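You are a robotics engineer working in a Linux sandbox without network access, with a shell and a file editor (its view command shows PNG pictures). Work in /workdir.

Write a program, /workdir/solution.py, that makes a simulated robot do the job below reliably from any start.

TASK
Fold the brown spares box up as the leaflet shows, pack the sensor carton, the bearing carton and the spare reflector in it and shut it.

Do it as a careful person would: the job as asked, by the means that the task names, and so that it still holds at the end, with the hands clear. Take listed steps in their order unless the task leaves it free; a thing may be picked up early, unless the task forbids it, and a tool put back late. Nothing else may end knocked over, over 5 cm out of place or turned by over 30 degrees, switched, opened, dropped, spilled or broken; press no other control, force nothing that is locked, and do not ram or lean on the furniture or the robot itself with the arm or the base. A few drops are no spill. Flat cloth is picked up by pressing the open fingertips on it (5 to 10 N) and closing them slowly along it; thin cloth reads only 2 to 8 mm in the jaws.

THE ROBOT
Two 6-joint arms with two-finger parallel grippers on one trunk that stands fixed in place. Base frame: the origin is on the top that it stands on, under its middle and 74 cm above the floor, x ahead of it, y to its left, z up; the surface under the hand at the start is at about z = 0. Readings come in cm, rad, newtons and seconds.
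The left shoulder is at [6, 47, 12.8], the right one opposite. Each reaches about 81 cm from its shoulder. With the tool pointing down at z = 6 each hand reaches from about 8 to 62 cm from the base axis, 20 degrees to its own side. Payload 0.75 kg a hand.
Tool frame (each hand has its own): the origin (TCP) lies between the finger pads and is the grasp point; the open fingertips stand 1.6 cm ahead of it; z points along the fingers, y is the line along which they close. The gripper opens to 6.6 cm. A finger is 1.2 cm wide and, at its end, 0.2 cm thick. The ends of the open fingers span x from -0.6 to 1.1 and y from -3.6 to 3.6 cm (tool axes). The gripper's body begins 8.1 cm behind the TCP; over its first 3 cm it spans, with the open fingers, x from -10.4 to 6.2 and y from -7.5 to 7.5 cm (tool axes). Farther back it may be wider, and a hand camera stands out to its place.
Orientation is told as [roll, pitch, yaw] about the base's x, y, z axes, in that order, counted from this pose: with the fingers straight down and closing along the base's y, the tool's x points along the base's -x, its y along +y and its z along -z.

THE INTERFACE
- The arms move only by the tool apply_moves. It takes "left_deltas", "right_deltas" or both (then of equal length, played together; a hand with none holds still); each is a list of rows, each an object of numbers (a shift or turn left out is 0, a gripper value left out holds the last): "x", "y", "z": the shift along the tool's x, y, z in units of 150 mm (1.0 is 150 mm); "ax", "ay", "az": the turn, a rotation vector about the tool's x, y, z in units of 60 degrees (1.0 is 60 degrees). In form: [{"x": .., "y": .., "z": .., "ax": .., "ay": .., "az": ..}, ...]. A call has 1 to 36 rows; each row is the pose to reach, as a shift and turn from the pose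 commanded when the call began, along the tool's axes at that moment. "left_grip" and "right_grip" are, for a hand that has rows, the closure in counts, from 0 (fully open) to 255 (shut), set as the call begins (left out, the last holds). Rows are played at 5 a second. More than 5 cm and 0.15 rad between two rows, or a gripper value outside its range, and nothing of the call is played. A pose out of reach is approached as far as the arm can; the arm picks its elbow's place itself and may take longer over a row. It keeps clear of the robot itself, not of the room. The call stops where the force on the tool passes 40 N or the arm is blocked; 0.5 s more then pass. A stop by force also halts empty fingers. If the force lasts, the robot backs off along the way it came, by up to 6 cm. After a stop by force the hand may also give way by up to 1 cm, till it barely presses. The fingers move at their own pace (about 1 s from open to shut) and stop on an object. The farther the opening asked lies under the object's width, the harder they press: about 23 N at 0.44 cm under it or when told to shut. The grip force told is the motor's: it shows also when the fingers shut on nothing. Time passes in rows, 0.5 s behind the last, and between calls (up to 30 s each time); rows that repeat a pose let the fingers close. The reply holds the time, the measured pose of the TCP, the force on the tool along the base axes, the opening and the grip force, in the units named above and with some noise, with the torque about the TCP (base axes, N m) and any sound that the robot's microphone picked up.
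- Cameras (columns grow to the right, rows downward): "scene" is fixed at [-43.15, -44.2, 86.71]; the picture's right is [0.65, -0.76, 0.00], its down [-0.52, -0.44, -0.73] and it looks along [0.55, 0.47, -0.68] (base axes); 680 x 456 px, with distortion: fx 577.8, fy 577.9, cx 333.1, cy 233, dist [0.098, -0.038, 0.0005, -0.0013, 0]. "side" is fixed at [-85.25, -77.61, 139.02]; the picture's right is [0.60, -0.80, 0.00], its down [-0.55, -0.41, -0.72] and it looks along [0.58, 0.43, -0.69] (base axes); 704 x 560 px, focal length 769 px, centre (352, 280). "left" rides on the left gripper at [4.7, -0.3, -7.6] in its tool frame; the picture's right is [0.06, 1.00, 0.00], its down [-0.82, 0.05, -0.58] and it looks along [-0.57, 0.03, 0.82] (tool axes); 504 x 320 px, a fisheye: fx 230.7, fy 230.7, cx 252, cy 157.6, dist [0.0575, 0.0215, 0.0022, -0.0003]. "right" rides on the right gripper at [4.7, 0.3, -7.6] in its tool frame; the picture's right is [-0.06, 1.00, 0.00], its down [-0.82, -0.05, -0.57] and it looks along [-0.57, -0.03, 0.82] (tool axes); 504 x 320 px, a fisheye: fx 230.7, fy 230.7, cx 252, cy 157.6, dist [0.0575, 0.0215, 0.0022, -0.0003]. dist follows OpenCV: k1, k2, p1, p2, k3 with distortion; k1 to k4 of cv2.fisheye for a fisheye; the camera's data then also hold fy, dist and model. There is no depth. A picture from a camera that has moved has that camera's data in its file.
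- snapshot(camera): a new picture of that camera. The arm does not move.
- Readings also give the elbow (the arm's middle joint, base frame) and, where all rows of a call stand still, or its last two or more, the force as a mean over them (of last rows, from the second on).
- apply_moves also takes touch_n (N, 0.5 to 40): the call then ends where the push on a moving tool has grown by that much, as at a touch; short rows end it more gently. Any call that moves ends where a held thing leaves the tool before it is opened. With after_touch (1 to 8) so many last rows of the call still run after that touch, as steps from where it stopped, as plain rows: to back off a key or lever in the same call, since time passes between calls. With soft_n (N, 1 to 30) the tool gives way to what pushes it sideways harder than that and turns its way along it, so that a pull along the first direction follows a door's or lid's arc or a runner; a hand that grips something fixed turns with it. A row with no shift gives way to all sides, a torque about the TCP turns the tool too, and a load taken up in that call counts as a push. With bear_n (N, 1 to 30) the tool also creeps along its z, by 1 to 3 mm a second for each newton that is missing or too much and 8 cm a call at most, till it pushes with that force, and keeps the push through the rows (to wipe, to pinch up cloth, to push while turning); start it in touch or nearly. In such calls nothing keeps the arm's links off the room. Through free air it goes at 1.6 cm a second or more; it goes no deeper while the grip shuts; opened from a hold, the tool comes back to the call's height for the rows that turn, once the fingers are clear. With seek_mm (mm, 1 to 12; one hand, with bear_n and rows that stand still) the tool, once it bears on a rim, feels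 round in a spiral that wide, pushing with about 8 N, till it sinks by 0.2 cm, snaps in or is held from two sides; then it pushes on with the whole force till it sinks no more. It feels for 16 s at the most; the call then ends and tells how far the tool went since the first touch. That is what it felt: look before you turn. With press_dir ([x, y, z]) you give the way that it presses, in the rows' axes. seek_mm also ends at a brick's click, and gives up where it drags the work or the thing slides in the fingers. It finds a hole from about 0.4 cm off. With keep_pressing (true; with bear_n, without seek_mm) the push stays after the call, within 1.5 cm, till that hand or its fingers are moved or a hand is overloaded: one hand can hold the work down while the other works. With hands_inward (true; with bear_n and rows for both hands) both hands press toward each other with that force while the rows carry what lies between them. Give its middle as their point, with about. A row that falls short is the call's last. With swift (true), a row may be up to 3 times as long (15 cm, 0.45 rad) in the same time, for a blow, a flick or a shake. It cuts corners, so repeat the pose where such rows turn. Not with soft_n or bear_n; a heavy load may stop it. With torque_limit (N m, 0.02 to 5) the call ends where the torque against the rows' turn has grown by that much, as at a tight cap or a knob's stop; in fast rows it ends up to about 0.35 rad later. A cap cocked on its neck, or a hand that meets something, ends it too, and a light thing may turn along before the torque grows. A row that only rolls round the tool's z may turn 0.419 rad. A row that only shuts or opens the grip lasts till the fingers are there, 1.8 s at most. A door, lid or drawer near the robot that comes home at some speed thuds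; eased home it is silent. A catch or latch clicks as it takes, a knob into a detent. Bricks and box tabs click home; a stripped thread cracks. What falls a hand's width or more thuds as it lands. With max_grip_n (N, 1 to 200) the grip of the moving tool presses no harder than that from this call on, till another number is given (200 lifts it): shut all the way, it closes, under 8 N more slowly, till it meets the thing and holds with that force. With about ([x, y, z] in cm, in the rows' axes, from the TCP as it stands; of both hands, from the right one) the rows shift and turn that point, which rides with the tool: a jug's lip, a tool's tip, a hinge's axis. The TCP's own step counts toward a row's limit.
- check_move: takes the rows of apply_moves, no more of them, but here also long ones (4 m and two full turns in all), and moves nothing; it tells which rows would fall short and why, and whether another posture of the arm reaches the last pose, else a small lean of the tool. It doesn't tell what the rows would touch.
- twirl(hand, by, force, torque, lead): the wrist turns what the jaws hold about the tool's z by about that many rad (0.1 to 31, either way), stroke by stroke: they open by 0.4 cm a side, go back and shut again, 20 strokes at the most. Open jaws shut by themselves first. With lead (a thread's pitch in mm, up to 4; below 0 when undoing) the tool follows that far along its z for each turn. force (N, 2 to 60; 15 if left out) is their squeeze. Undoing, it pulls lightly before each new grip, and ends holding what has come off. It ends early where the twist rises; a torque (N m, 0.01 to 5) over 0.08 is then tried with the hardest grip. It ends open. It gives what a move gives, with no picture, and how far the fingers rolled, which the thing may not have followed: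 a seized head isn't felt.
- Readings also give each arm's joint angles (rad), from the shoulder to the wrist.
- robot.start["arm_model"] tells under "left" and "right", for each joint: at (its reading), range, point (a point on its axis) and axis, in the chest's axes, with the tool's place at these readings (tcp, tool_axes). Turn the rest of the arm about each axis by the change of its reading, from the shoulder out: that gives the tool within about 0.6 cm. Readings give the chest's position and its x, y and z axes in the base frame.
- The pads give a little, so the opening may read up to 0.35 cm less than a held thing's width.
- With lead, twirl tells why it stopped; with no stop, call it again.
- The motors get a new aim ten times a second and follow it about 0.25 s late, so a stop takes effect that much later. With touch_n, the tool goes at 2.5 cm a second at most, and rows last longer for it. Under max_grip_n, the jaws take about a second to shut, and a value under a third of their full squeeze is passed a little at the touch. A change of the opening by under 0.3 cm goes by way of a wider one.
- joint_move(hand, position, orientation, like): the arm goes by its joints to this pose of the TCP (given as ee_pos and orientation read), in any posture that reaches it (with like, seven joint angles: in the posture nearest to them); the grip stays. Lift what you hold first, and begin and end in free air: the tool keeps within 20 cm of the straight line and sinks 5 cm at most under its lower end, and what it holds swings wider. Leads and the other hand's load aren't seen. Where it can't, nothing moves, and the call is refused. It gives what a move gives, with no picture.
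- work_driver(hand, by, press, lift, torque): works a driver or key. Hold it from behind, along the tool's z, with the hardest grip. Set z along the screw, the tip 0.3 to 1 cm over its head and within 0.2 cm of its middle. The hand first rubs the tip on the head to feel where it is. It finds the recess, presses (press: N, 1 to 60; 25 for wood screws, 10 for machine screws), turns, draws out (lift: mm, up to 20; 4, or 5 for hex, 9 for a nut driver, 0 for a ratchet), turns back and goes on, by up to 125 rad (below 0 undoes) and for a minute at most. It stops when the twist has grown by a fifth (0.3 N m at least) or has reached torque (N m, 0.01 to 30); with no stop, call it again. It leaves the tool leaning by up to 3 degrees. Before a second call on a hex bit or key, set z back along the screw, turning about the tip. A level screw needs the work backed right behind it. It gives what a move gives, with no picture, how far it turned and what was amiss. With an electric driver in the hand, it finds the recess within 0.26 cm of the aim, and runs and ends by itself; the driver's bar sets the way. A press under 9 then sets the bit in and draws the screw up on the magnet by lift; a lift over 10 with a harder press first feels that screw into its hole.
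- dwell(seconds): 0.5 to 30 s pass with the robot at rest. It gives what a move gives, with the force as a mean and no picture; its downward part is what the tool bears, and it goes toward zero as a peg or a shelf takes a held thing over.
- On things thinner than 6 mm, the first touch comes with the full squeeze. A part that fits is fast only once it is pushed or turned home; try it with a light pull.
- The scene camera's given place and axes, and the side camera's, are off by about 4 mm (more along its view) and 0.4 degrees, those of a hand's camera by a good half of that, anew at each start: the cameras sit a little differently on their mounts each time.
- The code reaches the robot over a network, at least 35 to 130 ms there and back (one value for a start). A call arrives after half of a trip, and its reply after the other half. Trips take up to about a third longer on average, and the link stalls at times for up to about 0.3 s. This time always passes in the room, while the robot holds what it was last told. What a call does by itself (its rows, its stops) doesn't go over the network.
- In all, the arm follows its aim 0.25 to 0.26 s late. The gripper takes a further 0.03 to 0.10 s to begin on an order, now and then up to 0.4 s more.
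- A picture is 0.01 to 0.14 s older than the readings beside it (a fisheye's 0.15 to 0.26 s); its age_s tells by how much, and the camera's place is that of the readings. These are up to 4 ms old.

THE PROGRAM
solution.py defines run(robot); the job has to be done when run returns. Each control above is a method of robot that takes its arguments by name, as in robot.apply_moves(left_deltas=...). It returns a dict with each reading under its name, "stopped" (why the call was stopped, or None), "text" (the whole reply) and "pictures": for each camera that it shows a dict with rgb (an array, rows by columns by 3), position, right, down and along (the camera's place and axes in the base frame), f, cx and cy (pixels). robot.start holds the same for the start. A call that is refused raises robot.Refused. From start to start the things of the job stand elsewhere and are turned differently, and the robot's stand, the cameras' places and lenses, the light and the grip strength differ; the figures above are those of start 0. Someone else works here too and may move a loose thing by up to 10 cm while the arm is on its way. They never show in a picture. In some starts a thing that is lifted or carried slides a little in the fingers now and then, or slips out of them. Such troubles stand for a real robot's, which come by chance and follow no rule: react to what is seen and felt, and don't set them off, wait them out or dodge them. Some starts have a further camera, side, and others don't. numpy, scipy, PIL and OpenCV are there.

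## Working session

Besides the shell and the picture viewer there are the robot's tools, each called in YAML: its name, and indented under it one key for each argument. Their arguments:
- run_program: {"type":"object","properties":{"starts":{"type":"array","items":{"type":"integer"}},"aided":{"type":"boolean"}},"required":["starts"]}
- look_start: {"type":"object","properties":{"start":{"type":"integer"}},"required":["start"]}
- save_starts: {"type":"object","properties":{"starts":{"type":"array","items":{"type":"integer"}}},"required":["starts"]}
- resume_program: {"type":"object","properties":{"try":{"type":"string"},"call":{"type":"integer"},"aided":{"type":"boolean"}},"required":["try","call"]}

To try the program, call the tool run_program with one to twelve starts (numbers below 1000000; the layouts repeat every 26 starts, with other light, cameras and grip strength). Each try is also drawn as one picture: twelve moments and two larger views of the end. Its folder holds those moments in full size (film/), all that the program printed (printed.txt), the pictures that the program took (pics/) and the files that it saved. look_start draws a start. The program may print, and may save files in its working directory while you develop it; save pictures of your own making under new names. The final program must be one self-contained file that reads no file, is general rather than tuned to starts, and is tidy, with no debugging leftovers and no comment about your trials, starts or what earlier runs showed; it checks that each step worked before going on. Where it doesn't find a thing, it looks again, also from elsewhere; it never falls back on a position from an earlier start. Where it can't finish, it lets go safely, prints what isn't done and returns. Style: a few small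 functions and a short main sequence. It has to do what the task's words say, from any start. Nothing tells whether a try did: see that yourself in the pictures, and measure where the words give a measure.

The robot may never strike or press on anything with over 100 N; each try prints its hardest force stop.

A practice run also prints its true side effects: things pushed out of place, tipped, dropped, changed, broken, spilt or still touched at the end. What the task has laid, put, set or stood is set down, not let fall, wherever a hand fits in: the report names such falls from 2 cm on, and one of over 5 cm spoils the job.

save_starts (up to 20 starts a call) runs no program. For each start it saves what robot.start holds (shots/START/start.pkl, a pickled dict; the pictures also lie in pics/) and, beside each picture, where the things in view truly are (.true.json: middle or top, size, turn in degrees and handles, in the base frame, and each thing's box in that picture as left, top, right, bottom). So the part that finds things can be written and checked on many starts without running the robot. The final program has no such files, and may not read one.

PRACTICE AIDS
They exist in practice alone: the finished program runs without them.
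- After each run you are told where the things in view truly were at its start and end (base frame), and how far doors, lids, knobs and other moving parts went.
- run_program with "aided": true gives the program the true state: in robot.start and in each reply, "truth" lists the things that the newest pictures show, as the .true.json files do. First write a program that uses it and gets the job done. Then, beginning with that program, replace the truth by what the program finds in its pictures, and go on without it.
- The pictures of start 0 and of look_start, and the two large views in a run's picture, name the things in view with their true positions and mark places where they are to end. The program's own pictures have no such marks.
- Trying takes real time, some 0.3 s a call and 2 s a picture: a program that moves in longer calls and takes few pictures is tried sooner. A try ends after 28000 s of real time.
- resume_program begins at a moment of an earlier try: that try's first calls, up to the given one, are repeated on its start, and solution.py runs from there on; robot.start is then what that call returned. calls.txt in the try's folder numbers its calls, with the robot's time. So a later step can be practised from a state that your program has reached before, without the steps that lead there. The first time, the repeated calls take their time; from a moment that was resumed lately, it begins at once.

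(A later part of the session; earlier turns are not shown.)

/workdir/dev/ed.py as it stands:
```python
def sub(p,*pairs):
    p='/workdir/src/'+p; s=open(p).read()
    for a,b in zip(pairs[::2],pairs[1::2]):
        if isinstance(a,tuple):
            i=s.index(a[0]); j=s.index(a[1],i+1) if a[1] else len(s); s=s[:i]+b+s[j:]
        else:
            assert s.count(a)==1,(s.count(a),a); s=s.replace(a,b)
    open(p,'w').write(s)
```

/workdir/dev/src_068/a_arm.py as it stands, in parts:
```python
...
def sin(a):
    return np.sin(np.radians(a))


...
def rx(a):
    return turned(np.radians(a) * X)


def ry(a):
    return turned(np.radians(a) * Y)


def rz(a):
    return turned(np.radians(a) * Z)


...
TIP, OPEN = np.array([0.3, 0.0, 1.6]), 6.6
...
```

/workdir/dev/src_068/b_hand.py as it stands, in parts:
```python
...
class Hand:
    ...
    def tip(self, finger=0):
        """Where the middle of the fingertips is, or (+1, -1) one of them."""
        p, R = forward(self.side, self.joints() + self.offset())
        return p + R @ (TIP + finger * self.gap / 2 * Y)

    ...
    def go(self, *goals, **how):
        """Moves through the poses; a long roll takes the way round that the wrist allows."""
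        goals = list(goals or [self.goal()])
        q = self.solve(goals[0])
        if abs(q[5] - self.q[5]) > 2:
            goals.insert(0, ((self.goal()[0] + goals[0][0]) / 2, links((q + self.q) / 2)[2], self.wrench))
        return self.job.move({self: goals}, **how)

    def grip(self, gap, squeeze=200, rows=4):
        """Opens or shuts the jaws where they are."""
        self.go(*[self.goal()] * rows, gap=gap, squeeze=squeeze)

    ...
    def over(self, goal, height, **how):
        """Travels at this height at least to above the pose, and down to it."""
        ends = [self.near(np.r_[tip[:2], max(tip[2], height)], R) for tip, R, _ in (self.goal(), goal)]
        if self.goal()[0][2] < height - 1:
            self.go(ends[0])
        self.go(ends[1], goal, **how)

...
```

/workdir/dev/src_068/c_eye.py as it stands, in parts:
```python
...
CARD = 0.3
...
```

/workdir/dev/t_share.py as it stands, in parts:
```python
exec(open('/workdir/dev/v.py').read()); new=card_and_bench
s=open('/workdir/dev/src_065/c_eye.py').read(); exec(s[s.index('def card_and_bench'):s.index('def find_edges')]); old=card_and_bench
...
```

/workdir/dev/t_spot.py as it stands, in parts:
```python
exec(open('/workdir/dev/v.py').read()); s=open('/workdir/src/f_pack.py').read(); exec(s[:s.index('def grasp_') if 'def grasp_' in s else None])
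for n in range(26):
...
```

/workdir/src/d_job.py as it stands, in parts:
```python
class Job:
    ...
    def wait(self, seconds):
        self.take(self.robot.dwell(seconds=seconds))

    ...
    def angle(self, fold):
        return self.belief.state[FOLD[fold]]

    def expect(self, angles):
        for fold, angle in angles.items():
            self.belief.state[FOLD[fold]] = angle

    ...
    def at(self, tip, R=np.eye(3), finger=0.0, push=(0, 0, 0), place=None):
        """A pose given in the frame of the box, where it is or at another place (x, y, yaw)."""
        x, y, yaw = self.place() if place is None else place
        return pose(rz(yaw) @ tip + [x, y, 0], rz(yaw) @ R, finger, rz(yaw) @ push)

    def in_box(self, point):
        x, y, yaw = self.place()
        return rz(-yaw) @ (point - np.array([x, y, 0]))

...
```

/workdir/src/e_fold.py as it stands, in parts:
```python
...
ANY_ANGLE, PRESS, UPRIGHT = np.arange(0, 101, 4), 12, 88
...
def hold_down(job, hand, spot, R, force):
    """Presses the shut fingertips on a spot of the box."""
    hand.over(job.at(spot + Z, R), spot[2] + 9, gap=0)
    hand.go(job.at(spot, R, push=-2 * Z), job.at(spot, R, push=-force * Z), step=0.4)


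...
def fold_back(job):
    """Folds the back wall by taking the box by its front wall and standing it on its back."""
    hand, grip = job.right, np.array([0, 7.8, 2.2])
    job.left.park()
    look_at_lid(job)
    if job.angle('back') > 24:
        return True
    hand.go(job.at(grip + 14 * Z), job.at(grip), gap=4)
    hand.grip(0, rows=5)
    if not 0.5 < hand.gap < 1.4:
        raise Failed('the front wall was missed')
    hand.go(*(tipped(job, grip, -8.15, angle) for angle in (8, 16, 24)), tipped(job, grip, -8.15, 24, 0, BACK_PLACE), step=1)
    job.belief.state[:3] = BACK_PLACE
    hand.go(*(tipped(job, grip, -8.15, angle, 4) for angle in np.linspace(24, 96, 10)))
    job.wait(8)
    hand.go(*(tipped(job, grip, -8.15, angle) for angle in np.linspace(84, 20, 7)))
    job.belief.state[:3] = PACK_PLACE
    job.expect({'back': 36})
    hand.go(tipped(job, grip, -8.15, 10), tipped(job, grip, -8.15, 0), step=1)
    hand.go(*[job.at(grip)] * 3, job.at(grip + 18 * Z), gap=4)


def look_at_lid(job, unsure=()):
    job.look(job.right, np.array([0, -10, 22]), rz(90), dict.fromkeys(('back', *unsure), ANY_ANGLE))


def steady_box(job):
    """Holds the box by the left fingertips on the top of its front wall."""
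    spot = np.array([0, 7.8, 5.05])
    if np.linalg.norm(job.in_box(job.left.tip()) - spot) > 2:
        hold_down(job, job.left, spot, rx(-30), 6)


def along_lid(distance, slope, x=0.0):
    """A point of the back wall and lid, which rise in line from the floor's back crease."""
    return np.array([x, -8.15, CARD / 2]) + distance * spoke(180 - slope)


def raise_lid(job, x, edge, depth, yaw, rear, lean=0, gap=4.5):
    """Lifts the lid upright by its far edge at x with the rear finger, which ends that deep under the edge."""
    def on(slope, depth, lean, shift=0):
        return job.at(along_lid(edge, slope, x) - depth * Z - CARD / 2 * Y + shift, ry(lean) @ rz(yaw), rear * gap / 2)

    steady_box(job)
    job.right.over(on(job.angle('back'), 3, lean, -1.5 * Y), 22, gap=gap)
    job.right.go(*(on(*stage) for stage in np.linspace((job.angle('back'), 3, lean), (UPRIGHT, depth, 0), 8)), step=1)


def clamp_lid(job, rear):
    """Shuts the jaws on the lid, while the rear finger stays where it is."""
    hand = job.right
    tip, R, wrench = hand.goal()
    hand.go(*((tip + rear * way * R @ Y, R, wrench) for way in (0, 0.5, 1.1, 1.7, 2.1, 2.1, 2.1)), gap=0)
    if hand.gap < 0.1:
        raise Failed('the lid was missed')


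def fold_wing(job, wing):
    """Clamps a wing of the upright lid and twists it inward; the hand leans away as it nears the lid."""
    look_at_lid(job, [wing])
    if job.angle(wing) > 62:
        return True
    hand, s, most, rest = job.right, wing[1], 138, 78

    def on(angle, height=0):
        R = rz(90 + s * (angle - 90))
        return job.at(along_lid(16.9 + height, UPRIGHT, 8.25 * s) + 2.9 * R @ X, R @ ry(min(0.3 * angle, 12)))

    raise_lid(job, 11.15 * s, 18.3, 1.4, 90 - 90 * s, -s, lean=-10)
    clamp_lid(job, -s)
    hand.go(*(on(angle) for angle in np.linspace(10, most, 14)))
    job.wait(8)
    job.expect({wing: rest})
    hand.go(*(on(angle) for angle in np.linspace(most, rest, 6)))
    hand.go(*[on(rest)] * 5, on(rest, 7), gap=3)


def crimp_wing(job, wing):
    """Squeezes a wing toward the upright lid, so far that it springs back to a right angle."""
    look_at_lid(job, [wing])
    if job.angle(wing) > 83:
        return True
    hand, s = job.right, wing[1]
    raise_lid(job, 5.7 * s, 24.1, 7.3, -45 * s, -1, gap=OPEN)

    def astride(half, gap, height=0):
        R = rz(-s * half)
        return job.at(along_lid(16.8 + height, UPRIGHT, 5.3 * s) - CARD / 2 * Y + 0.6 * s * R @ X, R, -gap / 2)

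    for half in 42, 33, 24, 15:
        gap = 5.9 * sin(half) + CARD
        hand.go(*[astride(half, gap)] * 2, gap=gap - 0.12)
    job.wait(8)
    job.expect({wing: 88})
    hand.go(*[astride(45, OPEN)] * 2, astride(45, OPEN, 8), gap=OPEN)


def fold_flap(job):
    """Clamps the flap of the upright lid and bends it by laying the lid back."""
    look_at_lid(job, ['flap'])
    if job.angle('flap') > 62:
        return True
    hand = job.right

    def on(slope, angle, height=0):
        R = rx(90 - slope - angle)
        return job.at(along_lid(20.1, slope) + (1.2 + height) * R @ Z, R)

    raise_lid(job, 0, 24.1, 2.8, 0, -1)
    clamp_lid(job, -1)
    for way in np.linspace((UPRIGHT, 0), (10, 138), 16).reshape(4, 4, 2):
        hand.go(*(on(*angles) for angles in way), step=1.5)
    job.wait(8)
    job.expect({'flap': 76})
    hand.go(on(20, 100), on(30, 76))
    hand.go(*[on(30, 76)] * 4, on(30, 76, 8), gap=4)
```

```bash
cd /workdir && cat > /tmp/e.py <<'E'
import sys; sys.path.insert(0,'/workdir/dev')
from ed import sub
sub('e_fold.py',
"hold_down(job, job.left, spot, rx(-30), 6)", "hold_down(job, job.left, spot, rx(-30), 11)",
"def raise_lid(job, x, edge, depth, yaw, rear,", "def raise_lid(job, x, edge, depth, R, rear,",
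"ry(lean) @ rz(yaw), rear * gap / 2)", "ry(lean) @ R, rear * gap / 2)",
"1.4, 90 - 90 * s, -s, lean=-10)", "1.4, rz(90 - 90 * s), -s, lean=-10)",
('    raise_lid(job, 5.7 * s', 'def fold_flap('), '''
    def astride(half, gap, height=0, force=0):
        R = rx(half / 4) @ rz(-s * half)
        rear = along_lid(16.6 + height, UPRIGHT, 4.8 * s) - CARD / 2 * Y + 0.6 * s * R @ X
        return job.at(rear, R, -gap / 2, force * (0.4 * Y - s * X))

    raise_lid(job, 5.8 * s, 24.1, 7.5, rx(11) @ rz(-45 * s), -1, gap=OPEN)
    for half, force in (45, 1), (38, 1.5), (30, 1.5), (22, 1), (14, 0.5):
        gap = 7 * sin(half) + CARD
        hand.go(*[astride(half, gap, 0, force)] * 2, gap=gap - 0.1)
    job.wait(8)
    job.expect({wing: 88})
    hand.go(*[astride(40, OPEN)] * 2, astride(40, OPEN, 8), gap=OPEN)


''')
E
python3 /tmp/e.py && W=140 ./C '069*' 386 400; ./mk 21 069_start19 17
```

```text
  386 crimp_wing:968 r 8.2,-7.0,24.6 e0.2,0.2,-0.4 F-1,-2,-2 w6.60/0 box 18.2,-7.2,-6.0 BW=35
  387 view:549 r 0.2,-9.7,21.9 e0.2,0.3,-0.1 F-0,3,1 w6.60/0 W+=79
  388 view:550 r 0.2,-9.7,21.9 e0.2,0.3,-0.1 F1,2,0 w6.60/0
V 390 ok 249 1.0 [18.  -7.3 -6.8] [-0.2 -0.1 -0.8] BW=35/35 LID=0/5 W+=81/79
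  391 raise_lid:918 r 8.0,-27.4,10.9 e0.0,-0.1,-0.0 F0,1,2 w6.60/0 LID=-1
  392 raise_lid:919 r 8.2,-7.0,16.8 e0.2,-0.2,-0.1 F-1,-3,-1 w6.60/0 box 18.2,-6.8,-6.0 LID=6
  393 crimp_wing:965 r 7.5,-8.0,16.9 e0.3,-0.3,-0.0 F2,2,2 w4.10/0
  394 crimp_wing:965 r 7.2,-8.0,16.9 e0.4,-0.2,-0.1 F2,2,1 w3.40/0 box 17.5,-6.7,-10.0 W+=82
  395 crimp_wing:965 r 6.8,-8.1,16.9 e0.4,-0.2,-0.0 F1,2,2 w2.60/0 box 17.1,-7.0,-12.0
  396 crimp_wing:965 r 6.3,-8.3,16.8 e0.2,-0.2,-0.1 F2,2,0 w1.71/0 box 15.8,-6.5,-9.0
  397 crimp_wing:966 r 6.3,-8.3,16.9 e0.1,-0.2,-0.1 F2,1,-0 w1.71/0
  398 crimp_wing:968 r 8.3,-7.3,24.9 e0.2,-0.1,-0.0 F-1,-1,-2 w6.60/0
  399 view:549 r 0.1,-9.9,22.0 e0.1,0.1,-0.0 F0,2,1 w6.60/0 W+=79 LID=-1
  400 view:550 r 0.1,-9.9,22.0 e0.1,0.1,-0.0 F1,2,1 w6.60/0
V 402 ok 239 1.0 [15.8 -6.7 -8.1] [-0.1 -0.1 -0.1] BW=36/36 W+=82/79
resume at call 373
```

resume_program:
  try: "069_start19"
  call: 373
  aided: true

```text
start 19: the program ran to its end; ended at 1025 s after 49 calls; force stops 0; side effects: spares box lid is still touched; picture: runs/070_start19/film.png
truly, at the start (base frame, cm): brown spares box middle [17.9, -19.7, 0.2], turned 142.0 degrees; sensor carton middle [14.5, 24.5, 1.5], turned 8.0 degrees; brown spares box inside top [17.8, -19.8, 0.3], turned 142.0 degrees; bearing carton middle [15.2, 16.5, 1.4], turned 8.0 degrees; spare reflector middle [15.9, 8.5, 1.3], turned 1.0 degrees; leaflet middle [48.2, -20.0, 13.3], turned -88.0 degrees; brown spares box left front ear middle [33.3, -18.1, 0.2], turned to -0.0 degrees (shut 90.0, open 0.0); brown spares box wall top middle [26.1, -9.2, 0.2], turned to -0.0 degrees (shut 90.0, open 0.0); brown spares box front wall middle [24.5, -11.4, 0.2], turned to -0.0 degrees (shut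 90.0, open 0.0); brown spares box inner wall middle [27.8, -7.1, 0.2], turned to 0.0 degrees (shut 90.0, open 0.0); brown spares box left side middle [26.7, -26.5, 0.2], turned to 0.0 degrees (shut 90.0, open 0.0); brown spares box right front ear middle [15.8, -4.4, 0.2], turned to -0.0 degrees (shut 90.0, open 0.0); spares tray middle [15.2, 16.5, 0.7], turned 5.0 degrees; brown spares box right side middle [9.2, -12.9, 0.2], turned to 0.0 degrees (shut 90.0, open 0.0); brown spares box left back ear middle [20.2, -34.8, 0.2], turned to 0.0 degrees (shut 90.0, open 0.0); brown spares box back wall middle [11.4, -28.0, 0.2], turned to -0.0 degrees (shut 90.0, open 0.0)
truly, at the end (base frame, cm): brown spares box middle [14.2, -1.6, 3.3], turned -173.0 degrees; sensor carton middle [13.2, 27.7, 1.5], turned 11.0 degrees; brown spares box inside top [14.2, -1.7, 3.5], turned -173.0 degrees; bearing carton middle [14.2, 19.7, 1.4], turned 11.0 degrees; spare reflector middle [15.3, 11.8, 1.3], turned 3.0 degrees; brown spares box wall top middle [13.0, 7.4, 4.8], turned to 79.8 degrees (shut 90.0, open 0.0); brown spares box inner wall middle [13.2, 6.2, 2.8], turned to 99.2 degrees (shut 90.0, open 0.0); brown spares box front wall middle [13.1, 6.8, 2.4], turned to 89.5 degrees (shut 90.0, open 0.0); brown spares box lid flap middle [15.3, -10.1, 28.4], turned to -3.9 degrees (shut 90.0, open 0.0); brown spares box right front ear middle [7.5, 5.7, 2.4], turned to 89.6 degrees (shut 90.0, open 0.0); brown spares box lid middle [15.2, -9.7, 18.8], turned to 2.9 degrees (shut 90.0, open 0.0); brown spares box left front ear middle [18.8, 7.2, 2.5], turned to 89.7 degrees (shut 90.0, open 0.0); brown spares box left lid wing middle [23.4, -6.8, 19.2], turned to 81.1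 degrees (shut 90.0, open 0.0); brown spares box right side middle [5.6, -1.9, 5.5], turned to 91.6 degrees (shut 90.0, open 0.0); brown spares box left side middle [22.7, 0.4, 5.5], turned to 88.7 degrees (shut 90.0, open 0.0); brown spares box right lid wing middle [5.3, -11.0, 19.1], turned to 0.1 degrees (shut 90.0, open 0.0)
truly, parts that move: brown spares box left front ear turns from 90 (shut) to 0 (open) degrees: -0 at the start, -0 to 91.3 on the way, 89.7 at the end; brown spares box wall top turns from 90 (shut) to 0 (open) degrees: -0 at the start, -0.3 to 98.4 on the way, 79.8 at the end; brown spares box front wall turns from 90 (shut) to 0 (open) degrees: -0 at the start, -0 to 90.6 on the way, 89.5 at the end; brown spares box inner wall turns from 90 (shut) to 0 (open) degrees: 0 at the start, 0 to 107.4 on the way, 99.2 at the end; brown spares box left side turns from 90 (shut) to 0 (open) degrees: 0 at the start, 0 to 92.1 on the way, 88.7 at the end; brown spares box right front ear turns from 90 (shut) to 0 (open) degrees: -0 at the start, -0 to 107.5 on the way, 89.6 at the end; brown spares box right side turns from 90 (shut) to 0 (open) degrees: 0 at the start, 0 to 91.6 on the way, 91.6 at the end; brown spares box left back ear turns from 90 (shut) to 0 (open) degrees: 0 at the start, 0 to 90.1 on the way, 88.2 at the end
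```

```bash
cd /workdir && W=140 ./C '070*' 374 392
```

```text
  374 view:549 r -0.1,-9.9,22.1 e-0.1,0.1,0.1 F1,2,1 w6.58/0 box 19.5,-6.8,1.0 sen(14.5,24.5,1.5,8.0,0) bea(15.2,16.5,1.4,8.0,0) spa(15.9,8.
  375 view:550 r -0.1,-9.9,22.1 e-0.1,0.1,0.1 F0,2,0 w6.58/0
V 377 ok 265 1.0 [19.3 -6.9  0.1] [-0.2 -0.1 -0.9] BW=37/37 W+=79/77 FL=0/-7
  378 raise_lid:918 r 8.3,-26.8,12.2 e0.1,-0.1,0.0 F-1,0,1 w6.58/0
  379 raise_lid:919 r 8.4,-7.2,17.1 e0.3,-0.3,-0.1 F-2,-2,-1 w6.59/0 LID=6 FL=-6
  380 crimp_wing:966 r 7.3,-7.7,17.0 e0.3,-0.3,-0.0 F3,2,0 w5.12/0 W+=84
  381 crimp_wing:966 r 7.0,-7.6,17.1 e0.3,-0.2,0.1 F1,-2,0 w4.52/2 W+=100
  382 crimp_wing:966 r 6.7,-7.8,17.0 e0.4,-0.3,0.0 F1,-3,-1 w3.74/0 W+=112
  383 crimp_wing:966 r 6.3,-8.0,16.9 e0.4,-0.2,0.1 F1,-2,0 w2.76/3 box 19.2,-6.8,-1.0 W+=126
  384 crimp_wing:966 r 6.3,-8.1,16.9 e0.6,-0.0,0.1 F0,-1,-0 w2.12/4 W+=136
!! 384 crimp_wing:966 stopped in row 3 (right hand): the held thing left the tool; the commanded pose is now the measured one
  385 crimp_wing:966 r 6.0,-8.2,16.9 e0.4,-0.2,0.1 F-1,-2,0 w1.97/4 box 18.9,-6.8,-3.0
!! 385 crimp_wing:966 stopped in row 1 (right hand): the held thing left the tool; the commanded pose is now the measured one
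  386 crimp_wing:966 r 6.0,-8.3,16.9 e0.4,-0.3,0.1 F0,-1,0 w1.94/3
  387 crimp_wing:967 r 6.0,-8.3,16.9 e0.3,-0.2,0.1 F-0,-2,0 w1.93/3
  388 crimp_wing:969 r 7.4,-7.4,25.1 e0.0,-0.4,-0.0 F-0,-1,-2 w6.60/0 box 18.5,-7.1,-5.0 t=7 W+=81
  389 view:549 r 0.1,-10.3,21.9 e0.1,-0.3,-0.1 F1,2,1 w6.60/0 box 18.1,-6.5,-8.0 t=0 LID=-1
  390 view:550 r 0.1,-10.3,21.9 e0.1,-0.3,-0.1 F1,3,1 w6.60/0
V 392 ok 249 1.0 [17.9 -6.5 -8.3] [-0.2  0.  -0.3] BW=37/37 W+=82/81 FL=0/-5
```

View /workdir/runs/070_start19/film.png

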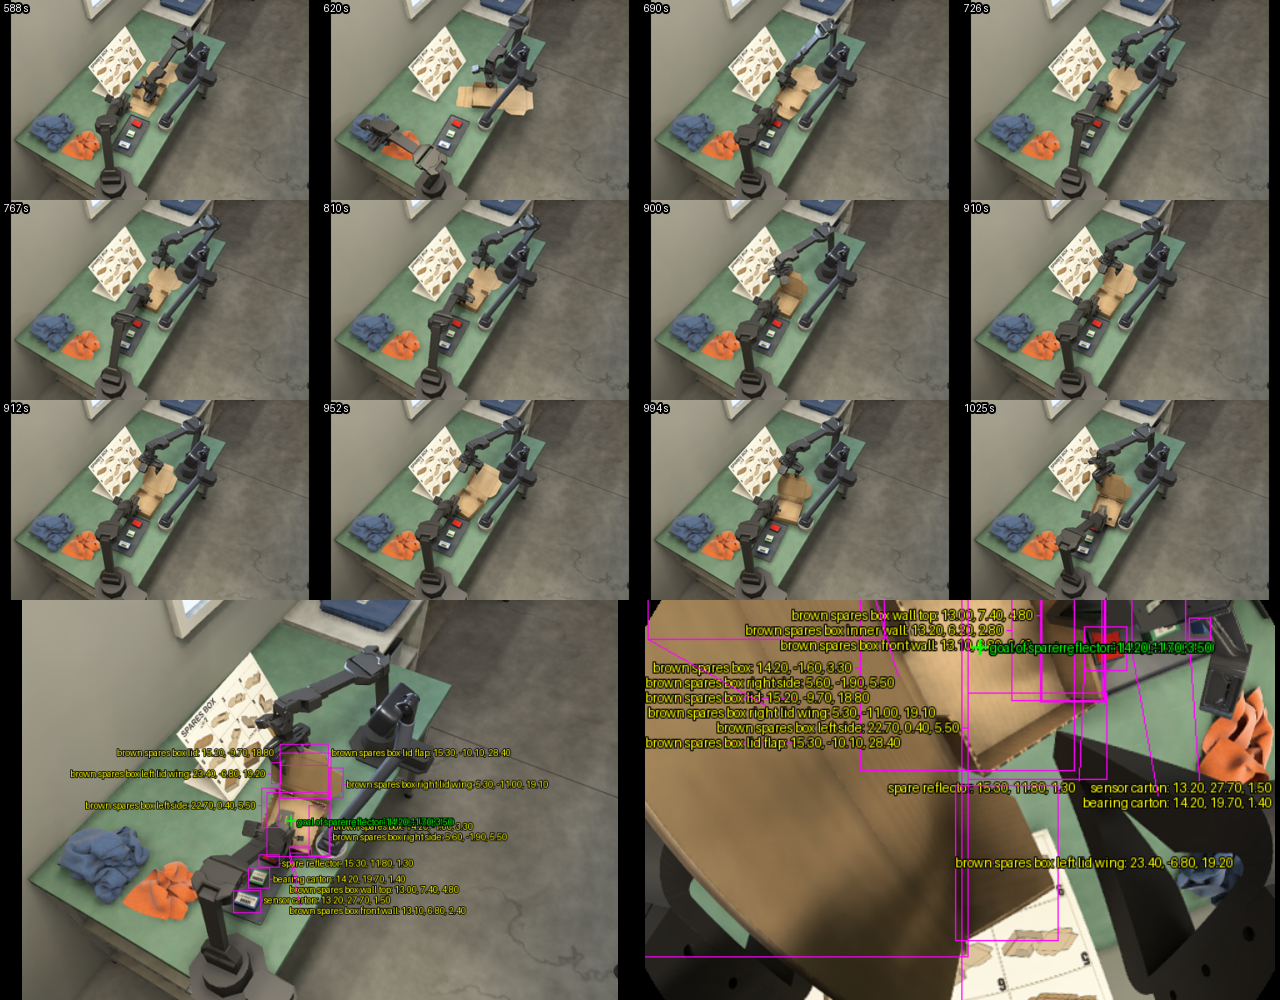

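```bash
cd /workdir && cat > /tmp/e.py <<'E'
import sys; sys.path.insert(0,'/workdir/dev')
from ed import sub
sub('e_fold.py',
('def raise_lid(', 'def clamp_lid('), '''def behind_lid(job, edge, slope, depth, R, finger, room=0):
    """The pose with a finger behind a point (distance, x) of the lid's far edge, and that deep under it."""
    return job.at(along_lid(edge[0], slope, edge[1]) - [0, CARD / 2 + room, depth], R, finger)


def raise_lid(job, edge, depth, R, finger, lean=0):
    """Lifts the lid upright by its far edge with the rear one of the open fingers."""
    steady_box(job)
    slope = job.angle('back')
    job.right.over(behind_lid(job, edge, slope, 3, ry(lean) @ R, finger, 1.5), 22, gap=2 * abs(finger))
    job.right.go(*(behind_lid(job, edge, slope, depth, ry(lean) @ R, finger)
                   for slope, depth, lean in np.linspace((slope, 3, lean), (UPRIGHT, depth, 0), 8)), step=1)


''',
"raise_lid(job, 11.15 * s, 18.3, 1.4, rz(90 - 90 * s), -s, lean=-10)", "raise_lid(job, (18.3, 11.15 * s), 1.4, rz(90 - 90 * s), -2.25 * s, -10)",
"raise_lid(job, 0, 24.1, 2.8, 0, -1)", "raise_lid(job, (24.1, 0), 2.8, rz(0), -2.25)",
('    def astride(half, gap, height', 'def fold_flap('), '''    def astride(yaw, gap, force):
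        R = rx(yaw / 4) @ rz(-s * yaw)
        return job.at(along_lid(16.6, 86, 4.8 * s) - CARD / 2 * Y + 0.6 * s * R @ X, R, -gap / 2, force * (0.4 * Y - s * X))

    edge, R = (24.1, 5.8 * s), rx(11) @ rz(-45 * s)
    raise_lid(job, edge, 7.5, R, -OPEN / 2)
    for yaw, gap, force in (45, 5.1, 1), (36, 4.1, 1.5), (25, 2.8, 1.5), (14, 1.3, 1):
        hand.go(astride(yaw, gap + 0.5, force))
        hand.grip(gap, rows=2)
    job.wait(8)
    job.expect({wing: 88})
    hand.go(astride(45, OPEN, 0), gap=OPEN)
    hand.go(*(behind_lid(job, edge, *stage, R, -OPEN / 2, 1) for stage in np.linspace((UPRIGHT, 7.5), (30, 2), 7)), step=1.5)


''')
E
python3 /tmp/e.py && ./mk 21 069_start19 16
```

```text
resume at call 356
```

resume_program:
  try: "069_start19"
  call: 356
  aided: true

```text
start 19: the program ran to its end; ended at 1041 s after 84 calls; force stops 0; side effects: none; picture: runs/071_start19/film.png
truly, at the start (base frame, cm): brown spares box middle [17.9, -19.7, 0.2], turned 142.0 degrees; sensor carton middle [14.5, 24.5, 1.5], turned 8.0 degrees; brown spares box inside top [17.8, -19.8, 0.3], turned 142.0 degrees; bearing carton middle [15.2, 16.5, 1.4], turned 8.0 degrees; spare reflector middle [15.9, 8.5, 1.3], turned 1.0 degrees; leaflet middle [48.2, -20.0, 13.3], turned -88.0 degrees; brown spares box left front ear middle [33.3, -18.1, 0.2], turned to -0.0 degrees (shut 90.0, open 0.0); brown spares box wall top middle [26.1, -9.2, 0.2], turned to -0.0 degrees (shut 90.0, open 0.0); brown spares box front wall middle [24.5, -11.4, 0.2], turned to -0.0 degrees (shut 90.0, open 0.0); brown spares box inner wall middle [27.8, -7.1, 0.2], turned to 0.0 degrees (shut 90.0, open 0.0); brown spares box left side middle [26.7, -26.5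, 0.2], turned to 0.0 degrees (shut 90.0, open 0.0); brown spares box right front ear middle [15.8, -4.4, 0.2], turned to -0.0 degrees (shut 90.0, open 0.0); spares tray middle [15.2, 16.5, 0.7], turned 5.0 degrees; brown spares box right side middle [9.2, -12.9, 0.2], turned to 0.0 degrees (shut 90.0, open 0.0); brown spares box left back ear middle [20.2, -34.8, 0.2], turned to 0.0 degrees (shut 90.0, open 0.0); brown spares box back wall middle [11.4, -28.0, 0.2], turned to -0.0 degrees (shut 90.0, open 0.0)
truly, at the end (base frame, cm): brown spares box middle [25.2, -24.2, 0.2], turned 84.0 degrees; sensor carton middle [14.5, 24.5, 1.5], turned 8.0 degrees; brown spares box inside top [25.0, -24.2, 0.3], turned 84.0 degrees; bearing carton middle [15.2, 16.5, 1.4], turned 8.0 degrees; spare reflector middle [15.9, 8.5, 1.3], turned 1.0 degrees; brown spares box left side middle [24.3, -32.8, 2.6], turned to 88.7 degrees (shut 90.0, open 0.0); orange wiper middle [35.2, 35.7, 1.9], its own corners [[25.3, 33.6, 2.6], [26.5, 41.3, 0.1], [45.1, 45.6, 0.1], [32.3, 31.3, 1.0]], 28% lying open; brown spares box left front ear middle [32.4, -30.8, 2.6], turned to 89.6 degrees (shut 90.0, open 0.0); brown spares box wall top middle [33.0, -25.0, 5.0], turned to 79.9 degrees (shut 90.0, open 0.0); brown spares box left lid wing middle [7.7, -30.6, 9.8], turned to 88.6 degrees (shut 90.0, open 0.0); brown spares box left back ear middle [16.7, -29.3, 2.6], turned to 88.0 degrees (shut 90.0, open 0.0); brown spares box inner wall middle [32.6, -25.0, 2.7], turned to 99.1 degrees (shut 90.0, open 0.0); brown spares box front wall middle [33.3, -25.1, 2.6], turned to 89.5 degrees (shut 90.0, open 0.0); brown spares box right front ear middle [33.6, -19.3, 2.6], turned to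 89.6 degrees (shut 90.0, open 0.0); brown spares box back wall middle [15.2, -23.1, 1.7], turned to 40.4 degrees (shut 90.0, open 0.0); brown spares box lid middle [7.6, -22.3, 8.2], turned to -0.2 degrees (shut 90.0, open 0.0)
truly, parts that move: brown spares box left front ear turns from 90 (shut) to 0 (open) degrees: -0 at the start, -0 to 91.3 on the way, 89.6 at the end; brown spares box wall top turns from 90 (shut) to 0 (open) degrees: -0 at the start, -0.3 to 98.4 on the way, 79.9 at the end; brown spares box front wall turns from 90 (shut) to 0 (open) degrees: -0 at the start, -0 to 90.6 on the way, 89.5 at the end; brown spares box inner wall turns from 90 (shut) to 0 (open) degrees: 0 at the start, 0 to 107.4 on the way, 99.1 at the end; brown spares box left side turns from 90 (shut) to 0 (open) degrees: 0 at the start, 0 to 92.1 on the way, 88.7 at the end; brown spares box right front ear turns from 90 (shut) to 0 (open) degrees: -0 at the start, -0 to 107.5 on the way, 89.6 at the end; brown spares box right side turns from 90 (shut) to 0 (open) degrees: 0 at the start, 0 to 91.6 on the way, 88.7 at the end; brown spares box left back ear turns from 90 (shut) to 0 (open) degrees: 0 at the start, 0 to 90.1 on the way, 88 at the end
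```

```bash
cd /workdir && ./S 071; grep -vE ' view:' runs/071*/log.txt | cut -c1-125 | head -90
```

```text
== 071_start19 16:356 17:373 18:396 CUT
   V 411 LOST 199 0.67 [18.5 -6.4 -5.4] [-6.7 17.8 90.6] BW=41/40 W-=78/8 FL=0/-4
   !! FAILED 420 a pose is out of reach ['hold_down:650', 'over:203', 'go:179', 'move:504']
   !! FAILED 432 a pose is out of reach ['hold_down:650', 'over:203', 'go:179', 'move:504']
   BE+=89 LID=-0 W+=89 FL=-3 BW=40 W-=8
# 16 356 fold_wing [('wing', 1)] 00:20:38
V 360 ok 294 1.0 [19.5 -6.7 -0.3] [-0.1 -0.1 -0.3] BW=37/38 W+=6/1
  361 hold_down:650 l 0.4,8.0,6.4 e0.4,0.2,0.3 F0,-0,1 w0.00/25 tra(15.2,16.5,0.7,5.0,0)
  362 hold_down:651 l 0.4,8.0,4.9 e0.4,0.2,-0.2 F2,-2,15 w0.00/25
  363 raise_lid:921 r 11.1,-22.2,8.0 e-0.1,-0.1,-0.3 F0,-0,1 w4.50/0
  364 raise_lid:922 r 11.0,-6.7,16.7 e-0.2,-0.1,-0.4 F-0,-3,-2 w4.51/0 BE+=89 LID=5
  365 clamp_lid:930 r 10.7,-8.5,16.8 e-0.5,0.3,-0.2 F2,3,1 w0.18/33
  366 fold_wing:948 r 6.8,-7.2,16.9 e0.7,-0.4,-0.1 F4,2,1 w0.19/33 t=2 W+=134 FL=-18
  367 fold_wing:949 r 6.8,-7.3,17.0 e0.7,-0.5,-0.1 F3,1,0 w0.19/33
  368 fold_wing:951 r 8.8,-6.1,16.9 e-0.0,-0.2,-0.2 F-1,-5,-0 w0.18/33 W+=77 LID=2 FL=-7
  369 fold_wing:952 r 8.8,-6.0,23.8 e-0.0,0.1,-0.2 F-3,-4,-2 w2.98/0
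V 373 ok 265 1.0 [19.5 -6.9  0.1] [-0.1 -0.2 -0.9] BW=39/36 W+=77/77 FL=0/-7
# 17 373 crimp_wing [('wing', 1)] 00:21:50
V 377 ok 267 1.0 [19.4 -6.8  0.1] [-0.2 -0.1 -0.9] BW=38/36 W+=78/77 FL=0/-7
  378 raise_lid:921 r 8.2,-26.3,12.7 e0.1,0.1,0.1 F-0,1,1 w6.58/0
  379 raise_lid:922 r 8.2,-6.9,17.2 e0.1,-0.1,0.0 F-1,-3,-1 w6.59/0 LID=6 FL=-5
  380 crimp_wing:969 r 7.2,-7.9,17.2 e0.0,0.1,0.2 F2,2,0 w6.58/0
  381 crimp_wing:970 r 6.9,-7.8,17.1 e-0.3,0.1,0.0 F1,3,-0 w5.12/1 W+=92
  382 crimp_wing:969 r 6.8,-8.0,17.1 e0.2,-0.0,0.1 F1,-3,0 w5.10/0 W+=100
  383 crimp_wing:970 r 6.7,-7.9,17.1 e0.1,0.0,0.2 F-0,-3,1 w4.18/3 t=0 W+=107
  384 crimp_wing:969 r 6.6,-8.0,17.0 e0.6,0.3,0.2 F1,2,0 w4.18/1 W+=110
!! 384 crimp_wing:969 stopped in row 2 (right hand): the held thing left the tool; the commanded pose is now the measured one
  385 crimp_wing:969 r 6.2,-8.2,16.9 e0.1,-0.0,0.1 F3,2,4 w4.12/1 box 19.3,-6.6,-1.0 LID=8
  386 crimp_wing:970 r 5.8,-8.2,16.8 e-0.2,0.0,-0.0 F2,0,3 w2.88/3 W+=126 LID=6
  387 crimp_wing:969 r 5.6,-9.0,16.9 e0.0,-0.3,0.1 F0,-1,-0 w2.85/2 box 18.9,-6.4,-3.0 FL=-3
  388 crimp_wing:970 r 5.5,-9.0,16.9 e-0.1,-0.2,0.1 F-1,-2,-0 w1.44/5 W+=149
  389 crimp_wing:971 r 5.5,-8.9,16.9 e-0.1,-0.2,0.2 F-0,-3,0 w1.43/5
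  390 crimp_wing:973 r 7.4,-8.0,17.3 e-0.2,-0.4,0.2 F2,2,0 w6.58/0 box 18.5,-6.4,-6.0 W+=89
  391 crimp_wing:974 r 7.6,-28.2,10.5 e-0.6,-0.3,-0.1 F2,0,2 w6.57/0 LID=-0
V 396 ok 255 1.0 [18.5 -6.3 -5.5] [-0.1  0.1 -0.5] BW=41/37 W+=89/89 FL=0/-4
# 18 396 fold_wing [('wing', -1)] 00:23:23
V 400 ok 251 1.0 [18.5 -6.4 -5.4] [-0.1 -0.  -0.4] BW=41/37 W-=-1/0 FL=0/-4
  401 raise_lid:921 r -11.3,-21.4,9.4 e-0.2,-0.1,0.1 F1,0,1 w4.47/0
  402 raise_lid:922 r -11.3,-7.0,16.8 e-0.2,-0.3,-0.2 F-1,-4,-1 w4.48/0 LID=5
  403 clamp_lid:930 r -11.1,-8.9,17.0 e0.0,-0.2,-0.0 F1,3,1 w0.18/33 LID=7
  404 fold_wing:948 r -6.0,-7.0,17.0 e0.1,-0.2,-0.1 F2,4,0 w0.19/32 box 11.7,-27.6,-120.0 t=7 BW=81 LID=9 W-=21
  405 fold_wing:949 r -6.0,-7.1,16.9 e0.1,-0.3,-0.1 F0,3,0 w0.19/33
  406 fold_wing:951 r -8.7,-6.0,16.9 e0.2,-0.1,-0.2 F1,3,1 w0.18/33 box 20.4,-22.8,-78.0 LID=7 W-=5
  407 fold_wing:952 r -8.9,-6.2,24.0 e-0.0,-0.1,-0.1 F-1,-2,-2 w2.98/0 box 25.2,-24.2,-96.0 t=0 BW=40 LID=-0 W-=8
V 411 LOST 199 0.67 [18.5 -6.4 -5.4] [-6.7 17.8 90.6] BW=41/40 W-=78/8 FL=0/-4
V 415 ok 220 0.79 [ 24.9 -24.2 -96.1] [-0.3  0.  -0.1] BW=39/40 W-=76/8 FL=0/-4
V 419 ok 370 1.0 [ 24.8 -24.1 -96.1] [-0.4  0.1 -0.1] BW=40/40 W-=14/8 FL=0/-4
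  420 hold_down:650 l -24.1,-7.4,17.3 e0.4,0.6,3.2 F0,1,-1 w0.00/25
!! FAILED 420 a pose is out of reach ['hold_down:650', 'over:203', 'go:179', 'move:504']
  421 let_go:1207 l -24.4,-7.3,17.7 e0.3,0.7,3.2 F-0,1,-1 w0.00/25
  422 let_go:1207 l -24.4,-7.4,17.8 e0.3,0.7,3.2 F0,-0,-1 w0.00/25
  423 let_go:1207 l -27.7,-7.9,22.8 e0.0,0.5,3.0 F0,-0,-1 w0.00/25
  424 park:207 l -69.7,-0.1,21.6 e-0.3,0.2,-0.4 F1,-2,-1 w0.00/25
  425 let_go:1207 r 0.5,-9.7,28.5 e0.1,0.0,0.1 F2,-0,-2 w6.58/0
  426 let_go:1207 r 0.5,-9.7,28.5 e0.0,0.0,0.1 F3,-0,-2 w6.58/0
  427 let_go:1207 r 0.4,-9.6,34.5 e-0.1,0.1,0.1 F2,-0,-1 w6.58/0
  428 park:207 r 15.1,3.7,23.7 e-0.5,-0.1,-0.3 F0,0,1 w6.58/0
V 432 ok 346 1.0 [ 24.8 -24.1 -96.3] [-0.4  0.1 -0.3] BW=40/40 W-=8/8 FL=0/-4
!! FAILED 432 a pose is out of reach ['hold_down:650', 'over:203', 'go:179', 'move:504']
  433 let_go:1207 l -69.8,-0.3,22.2 e-0.1,0.1,0.0 F1,-1,-1 w0.00/25
  434 let_go:1207 l -69.8,-0.2,22.3 e-0.1,0.1,0.1 F1,-2,-1 w0.00/25
  435 let_go:1207 l -69.8,-0.3,28.2 e-0.1,0.1,-0.0 F1,-2,-0 w0.00/25
  436 park:207 l -69.2,-0.6,22.2 e0.3,-0.1,0.2 F-1,1,1 w0.00/25
  437 let_go:1207 r 0.4,-9.9,22.8 e-0.0,-0.0,-0.1 F2,0,-1 w6.58/0
  438 let_go:1207 r 0.3,-9.9,22.9 e-0.1,0.0,-0.0 F2,-1,-1 w6.58/0
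  439 let_go:1207 r 0.5,-9.9,28.6 e0.0,-0.0,-0.3 F2,-0,-1 w6.58/0
  440 park:207 r 15.2,3.7,23.9 e-0.3,-0.2,-0.1 F1,0,-0 w6.58/0
## CUT
```

```bash
cd /workdir && cat > /tmp/e.py <<'E'
import sys; sys.path.insert(0,'/workdir/dev')
from ed import sub
sub('e_fold.py',
('def steady_box(', 'def along_lid('), '''def steady_box(job):
    """Holds the box by the left fingertips on its floor."""
    spot = np.array([0, 0.3, CARD])
    if np.linalg.norm(job.in_box(job.left.tip()) - spot) > 2:
        job.left.over(job.at(spot + 9 * Z, rx(-30)), 9, gap=0)
        hold_down(job, job.left, spot, rx(-30), 10)


''')
sub('f_pack.py', "    steady_box(job)\n    look_at_lid(job)\n", "    look_at_lid(job)\n    hold_down(job, left, np.array([0, 7.7, 5.05]), rx(-30), 5)\n")
E
python3 /tmp/e.py && ./mk 99 069_start19 16
```

```text
resume at call 356
```

resume_program:
  try: "069_start19"
  call: 356
  aided: true

```text
start 19: the program ran to its end; ended at 1095 s after 99 calls; force stops 0; side effects: none; picture: runs/072_start19/film.png
truly, at the start (base frame, cm): brown spares box middle [17.9, -19.7, 0.2], turned 142.0 degrees; sensor carton middle [14.5, 24.5, 1.5], turned 8.0 degrees; brown spares box inside top [17.8, -19.8, 0.3], turned 142.0 degrees; bearing carton middle [15.2, 16.5, 1.4], turned 8.0 degrees; spare reflector middle [15.9, 8.5, 1.3], turned 1.0 degrees; leaflet middle [48.2, -20.0, 13.3], turned -88.0 degrees; brown spares box left front ear middle [33.3, -18.1, 0.2], turned to -0.0 degrees (shut 90.0, open 0.0); brown spares box wall top middle [26.1, -9.2, 0.2], turned to -0.0 degrees (shut 90.0, open 0.0); brown spares box front wall middle [24.5, -11.4, 0.2], turned to -0.0 degrees (shut 90.0, open 0.0); brown spares box inner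 wall middle [27.8, -7.1, 0.2], turned to 0.0 degrees (shut 90.0, open 0.0); brown spares box left side middle [26.7, -26.5, 0.2], turned to 0.0 degrees (shut 90.0, open 0.0); brown spares box right front ear middle [15.8, -4.4, 0.2], turned to -0.0 degrees (shut 90.0, open 0.0); spares tray middle [15.2, 16.5, 0.7], turned 5.0 degrees; brown spares box right side middle [9.2, -12.9, 0.2], turned to 0.0 degrees (shut 90.0, open 0.0); brown spares box left back ear middle [20.2, -34.8, 0.2], turned to 0.0 degrees (shut 90.0, open 0.0); brown spares box back wall middle [11.4, -28.0, 0.2], turned to -0.0 degrees (shut 90.0, open 0.0)
truly, at the end (base frame, cm): brown spares box middle [22.0, -6.9, 0.2], turned 158.0 degrees; sensor carton middle [14.6, 25.0, 1.5], turned 7.0 degrees; brown spares box inside top [21.9, -7.0, 0.3], turned 158.0 degrees; bearing carton middle [15.2, 17.0, 1.4], turned 7.0 degrees; spare reflector middle [15.8, 9.0, 1.3], turned 0.0 degrees; brown spares box left lid wing middle [23.2, -25.9, 9.4], turned to 86.8 degrees (shut 90.0, open 0.0); brown spares box lid flap middle [12.2, -30.7, 13.5], turned to -4.9 degrees (shut 90.0, open 0.0); orange wiper middle [35.2, 35.7, 1.9], its own corners [[25.3, 33.6, 2.6], [26.5, 41.3, 0.1], [45.1, 45.6, 0.1], [32.3, 31.3, 1.0]], 28% lying open; brown spares box lid middle [15.1, -23.6, 7.8], turned to -0.7 degrees (shut 90.0, open 0.0); leaflet middle [48.2, -20.0, 13.3], turned -88.0 degrees; brown spares box left back ear middle [24.5, -16.5, 2.6], turned to 87.9 degrees (shut 90.0, open 0.0); blue t-shirt middle [57.1, 37.6, 4.6], its own corners (two of the hem, then the upper outer ends) [[47.3, 41.9, 0.2], [50.5, 40.1, 0.1], [47.4, 33.6, 3.1], [47.5, 35.1, 0.4]], the middle of its top edge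 [63.0, 35.5, 7.9], 13% lying open; brown spares box right lid wing middle [7.0, -19.4, 9.3], turned to 61.5 degrees (shut 90.0, open 0.0); brown spares box back wall middle [18.2, -16.2, 1.6], turned to 38.2 degrees (shut 90.0, open 0.0); brown spares box left side middle [30.1, -10.2, 2.6], turned to 88.7 degrees (shut 90.0, open 0.0); brown spares box right back ear middle [13.4, -11.9, 2.6], turned to 88.4 degrees (shut 90.0, open 0.0)
truly, parts that move: brown spares box left front ear turns from 90 (shut) to 0 (open) degrees: -0 at the start, -0 to -0 on the way, -0 at the end; brown spares box wall top turns from 90 (shut) to 0 (open) degrees: -0 at the start, -0 to 79.7 on the way, 79.7 at the end; brown spares box front wall turns from 90 (shut) to 0 (open) degrees: -0 at the start, -0 to 89.5 on the way, 89.5 at the end; brown spares box inner wall turns from 90 (shut) to 0 (open) degrees: 0 at the start, 0 to 99.5 on the way, 99.3 at the end; brown spares box left side turns from 90 (shut) to 0 (open) degrees: 0 at the start, 0 to 88.9 on the way, 88.7 at the end; brown spares box right front ear turns from 90 (shut) to 0 (open) degrees: -0 at the start, -0 to -0 on the way, -0 at the end; brown spares box right side turns from 90 (shut) to 0 (open) degrees: 0 at the start, 0 to 88.9 on the way, 88.7 at the end; brown spares box left back ear turns from 90 (shut) to 0 (open) degrees: 0 at the start, 0 to 89.4 on the way, 87.9 at the end
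```

```bash
cd /workdir && ./S 072; grep -E 'wing:.*(W.=1[3-9]|box)|flap:|^V.*(W.|FL)=' runs/072*/log.txt | cut -c1-125 | head -40;  grep -E 'shut_lid' runs/072*/log.txt | cut -c1-150 | head -40; tail -8 runs/072*/log.txt | grep ^V
```

```text
== 072_start19 16:356 17:374 18:401 CUT
   !! FAILED 427 the lid was missed ['persist:1217', 'once:1333', 'fold_wing:948', 'clamp_lid:933']
   !! FAILED 446 the lid was missed ['persist:1217', 'once:1333', 'fold_wing:948', 'clamp_lid:933']
   BW=38 BE+=89 LID=-0 BE-=89 W+=87 FL=-5 W-=60
V 360 ok 294 1.0 [19.5 -6.7 -0.3] [-0.1 -0.1 -0.3] BW=37/38 W+=6/1
  367 fold_wing:949 r 6.6,-7.1,16.8 e0.5,-0.3,-0.2 F4,2,0 w0.19/33 W+=135 FL=-19
V 374 ok 257 1.0 [19.5 -6.8 -0.4] [-0.1 -0.2 -0.4] BW=37/37 W+=78/78 FL=0/-8
V 378 ok 254 1.0 [19.4 -6.7 -0.4] [-0.2 -0.1 -0.4] BW=37/37 W+=79/78 FL=0/-8
  386 crimp_wing:970 r 6.0,-8.5,16.9 e-0.0,-0.3,0.1 F0,-2,0 w4.11/0 box 19.3,-6.7,-1.0 BW=80 W+=116
  387 crimp_wing:971 r 5.7,-8.3,16.9 e-0.4,-0.1,0.1 F1,-2,0 w3.10/2 box 19.4,-6.5,-3.0 BW=82 W+=128
  388 crimp_wing:971 r 5.6,-8.3,16.9 e-0.4,-0.1,0.0 F-1,-2,0 w2.77/3 W+=131
  389 crimp_wing:970 r 5.5,-8.9,16.8 e-0.1,-0.2,0.1 F-1,-3,0 w2.85/2 box 19.1,-6.4,-4.0 BW=80 W+=129
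  390 crimp_wing:971 r 5.5,-8.9,16.7 e-0.1,-0.1,-0.0 F0,-2,-0 w1.55/2 box 19.0,-6.0,-4.0 W+=150
  391 crimp_wing:971 r 5.5,-8.9,16.7 e-0.1,-0.1,-0.0 F-1,-0,-1 w1.67/3 W+=146
  392 crimp_wing:971 r 5.5,-8.9,16.8 e-0.1,-0.1,0.0 F-0,-0,-1 w1.71/2 W+=144
  393 crimp_wing:971 r 5.5,-8.9,16.7 e-0.1,-0.2,-0.0 F-1,-3,1 w1.38/4 W+=150
  395 crimp_wing:974 r 7.3,-7.9,17.0 e-0.2,-0.3,-0.1 F2,2,1 w6.56/0 box 18.8,-5.7,-3.0 W+=87
  396 crimp_wing:975 r 7.7,-28.0,10.6 e-0.5,-0.1,-0.1 F1,1,0 w6.56/0 box 19.1,-5.4,-1.0 BW=42 LID=0
V 401 ok 251 0.98 [18.9 -5.3 -1.3] [-0.2  0.1 -0.3] BW=42/42 W+=88/87 FL=0/-5
V 405 ok 239 1.0 [18.9 -5.3 -1.2] [-0.2  0.1 -0.2] BW=43/42 W-=-0/0 FL=0/-5
  409 fold_wing:949 r -6.6,-6.7,17.1 e-0.5,0.1,0.1 F1,4,1 w0.18/33 box 20.8,-8.0,-20.0 BW=77 LID=12 W-=118
  411 fold_wing:952 r -9.1,-5.8,17.2 e-0.2,0.1,0.1 F-1,3,1 w0.18/33 box 21.1,-8.0,-18.0 BW=81 LID=8 W-=60
  412 fold_wing:953 r -9.2,-6.1,24.0 e-0.4,0.0,-0.1 F1,-1,-0 w2.98/0 box 22.0,-6.9,-23.0 BW=38 LID=-0
V 416 ok 243 1.0 [ 21.8  -7.  -22.7] [-0.2 -0.1  0.3] BW=38/38 W-=60/62 FL=0/-5
V 420 ok 260 1.0 [ 21.8  -7.  -22.7] [-0.2 -0.1  0.3] BW=38/38 W-=60/62 FL=0/-5
V 440 ok 316 0.99 [ 21.8  -7.1 -22.9] [-0.2 -0.2  0.1] BW=38/38 W-=60/62 FL=0/-5
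```

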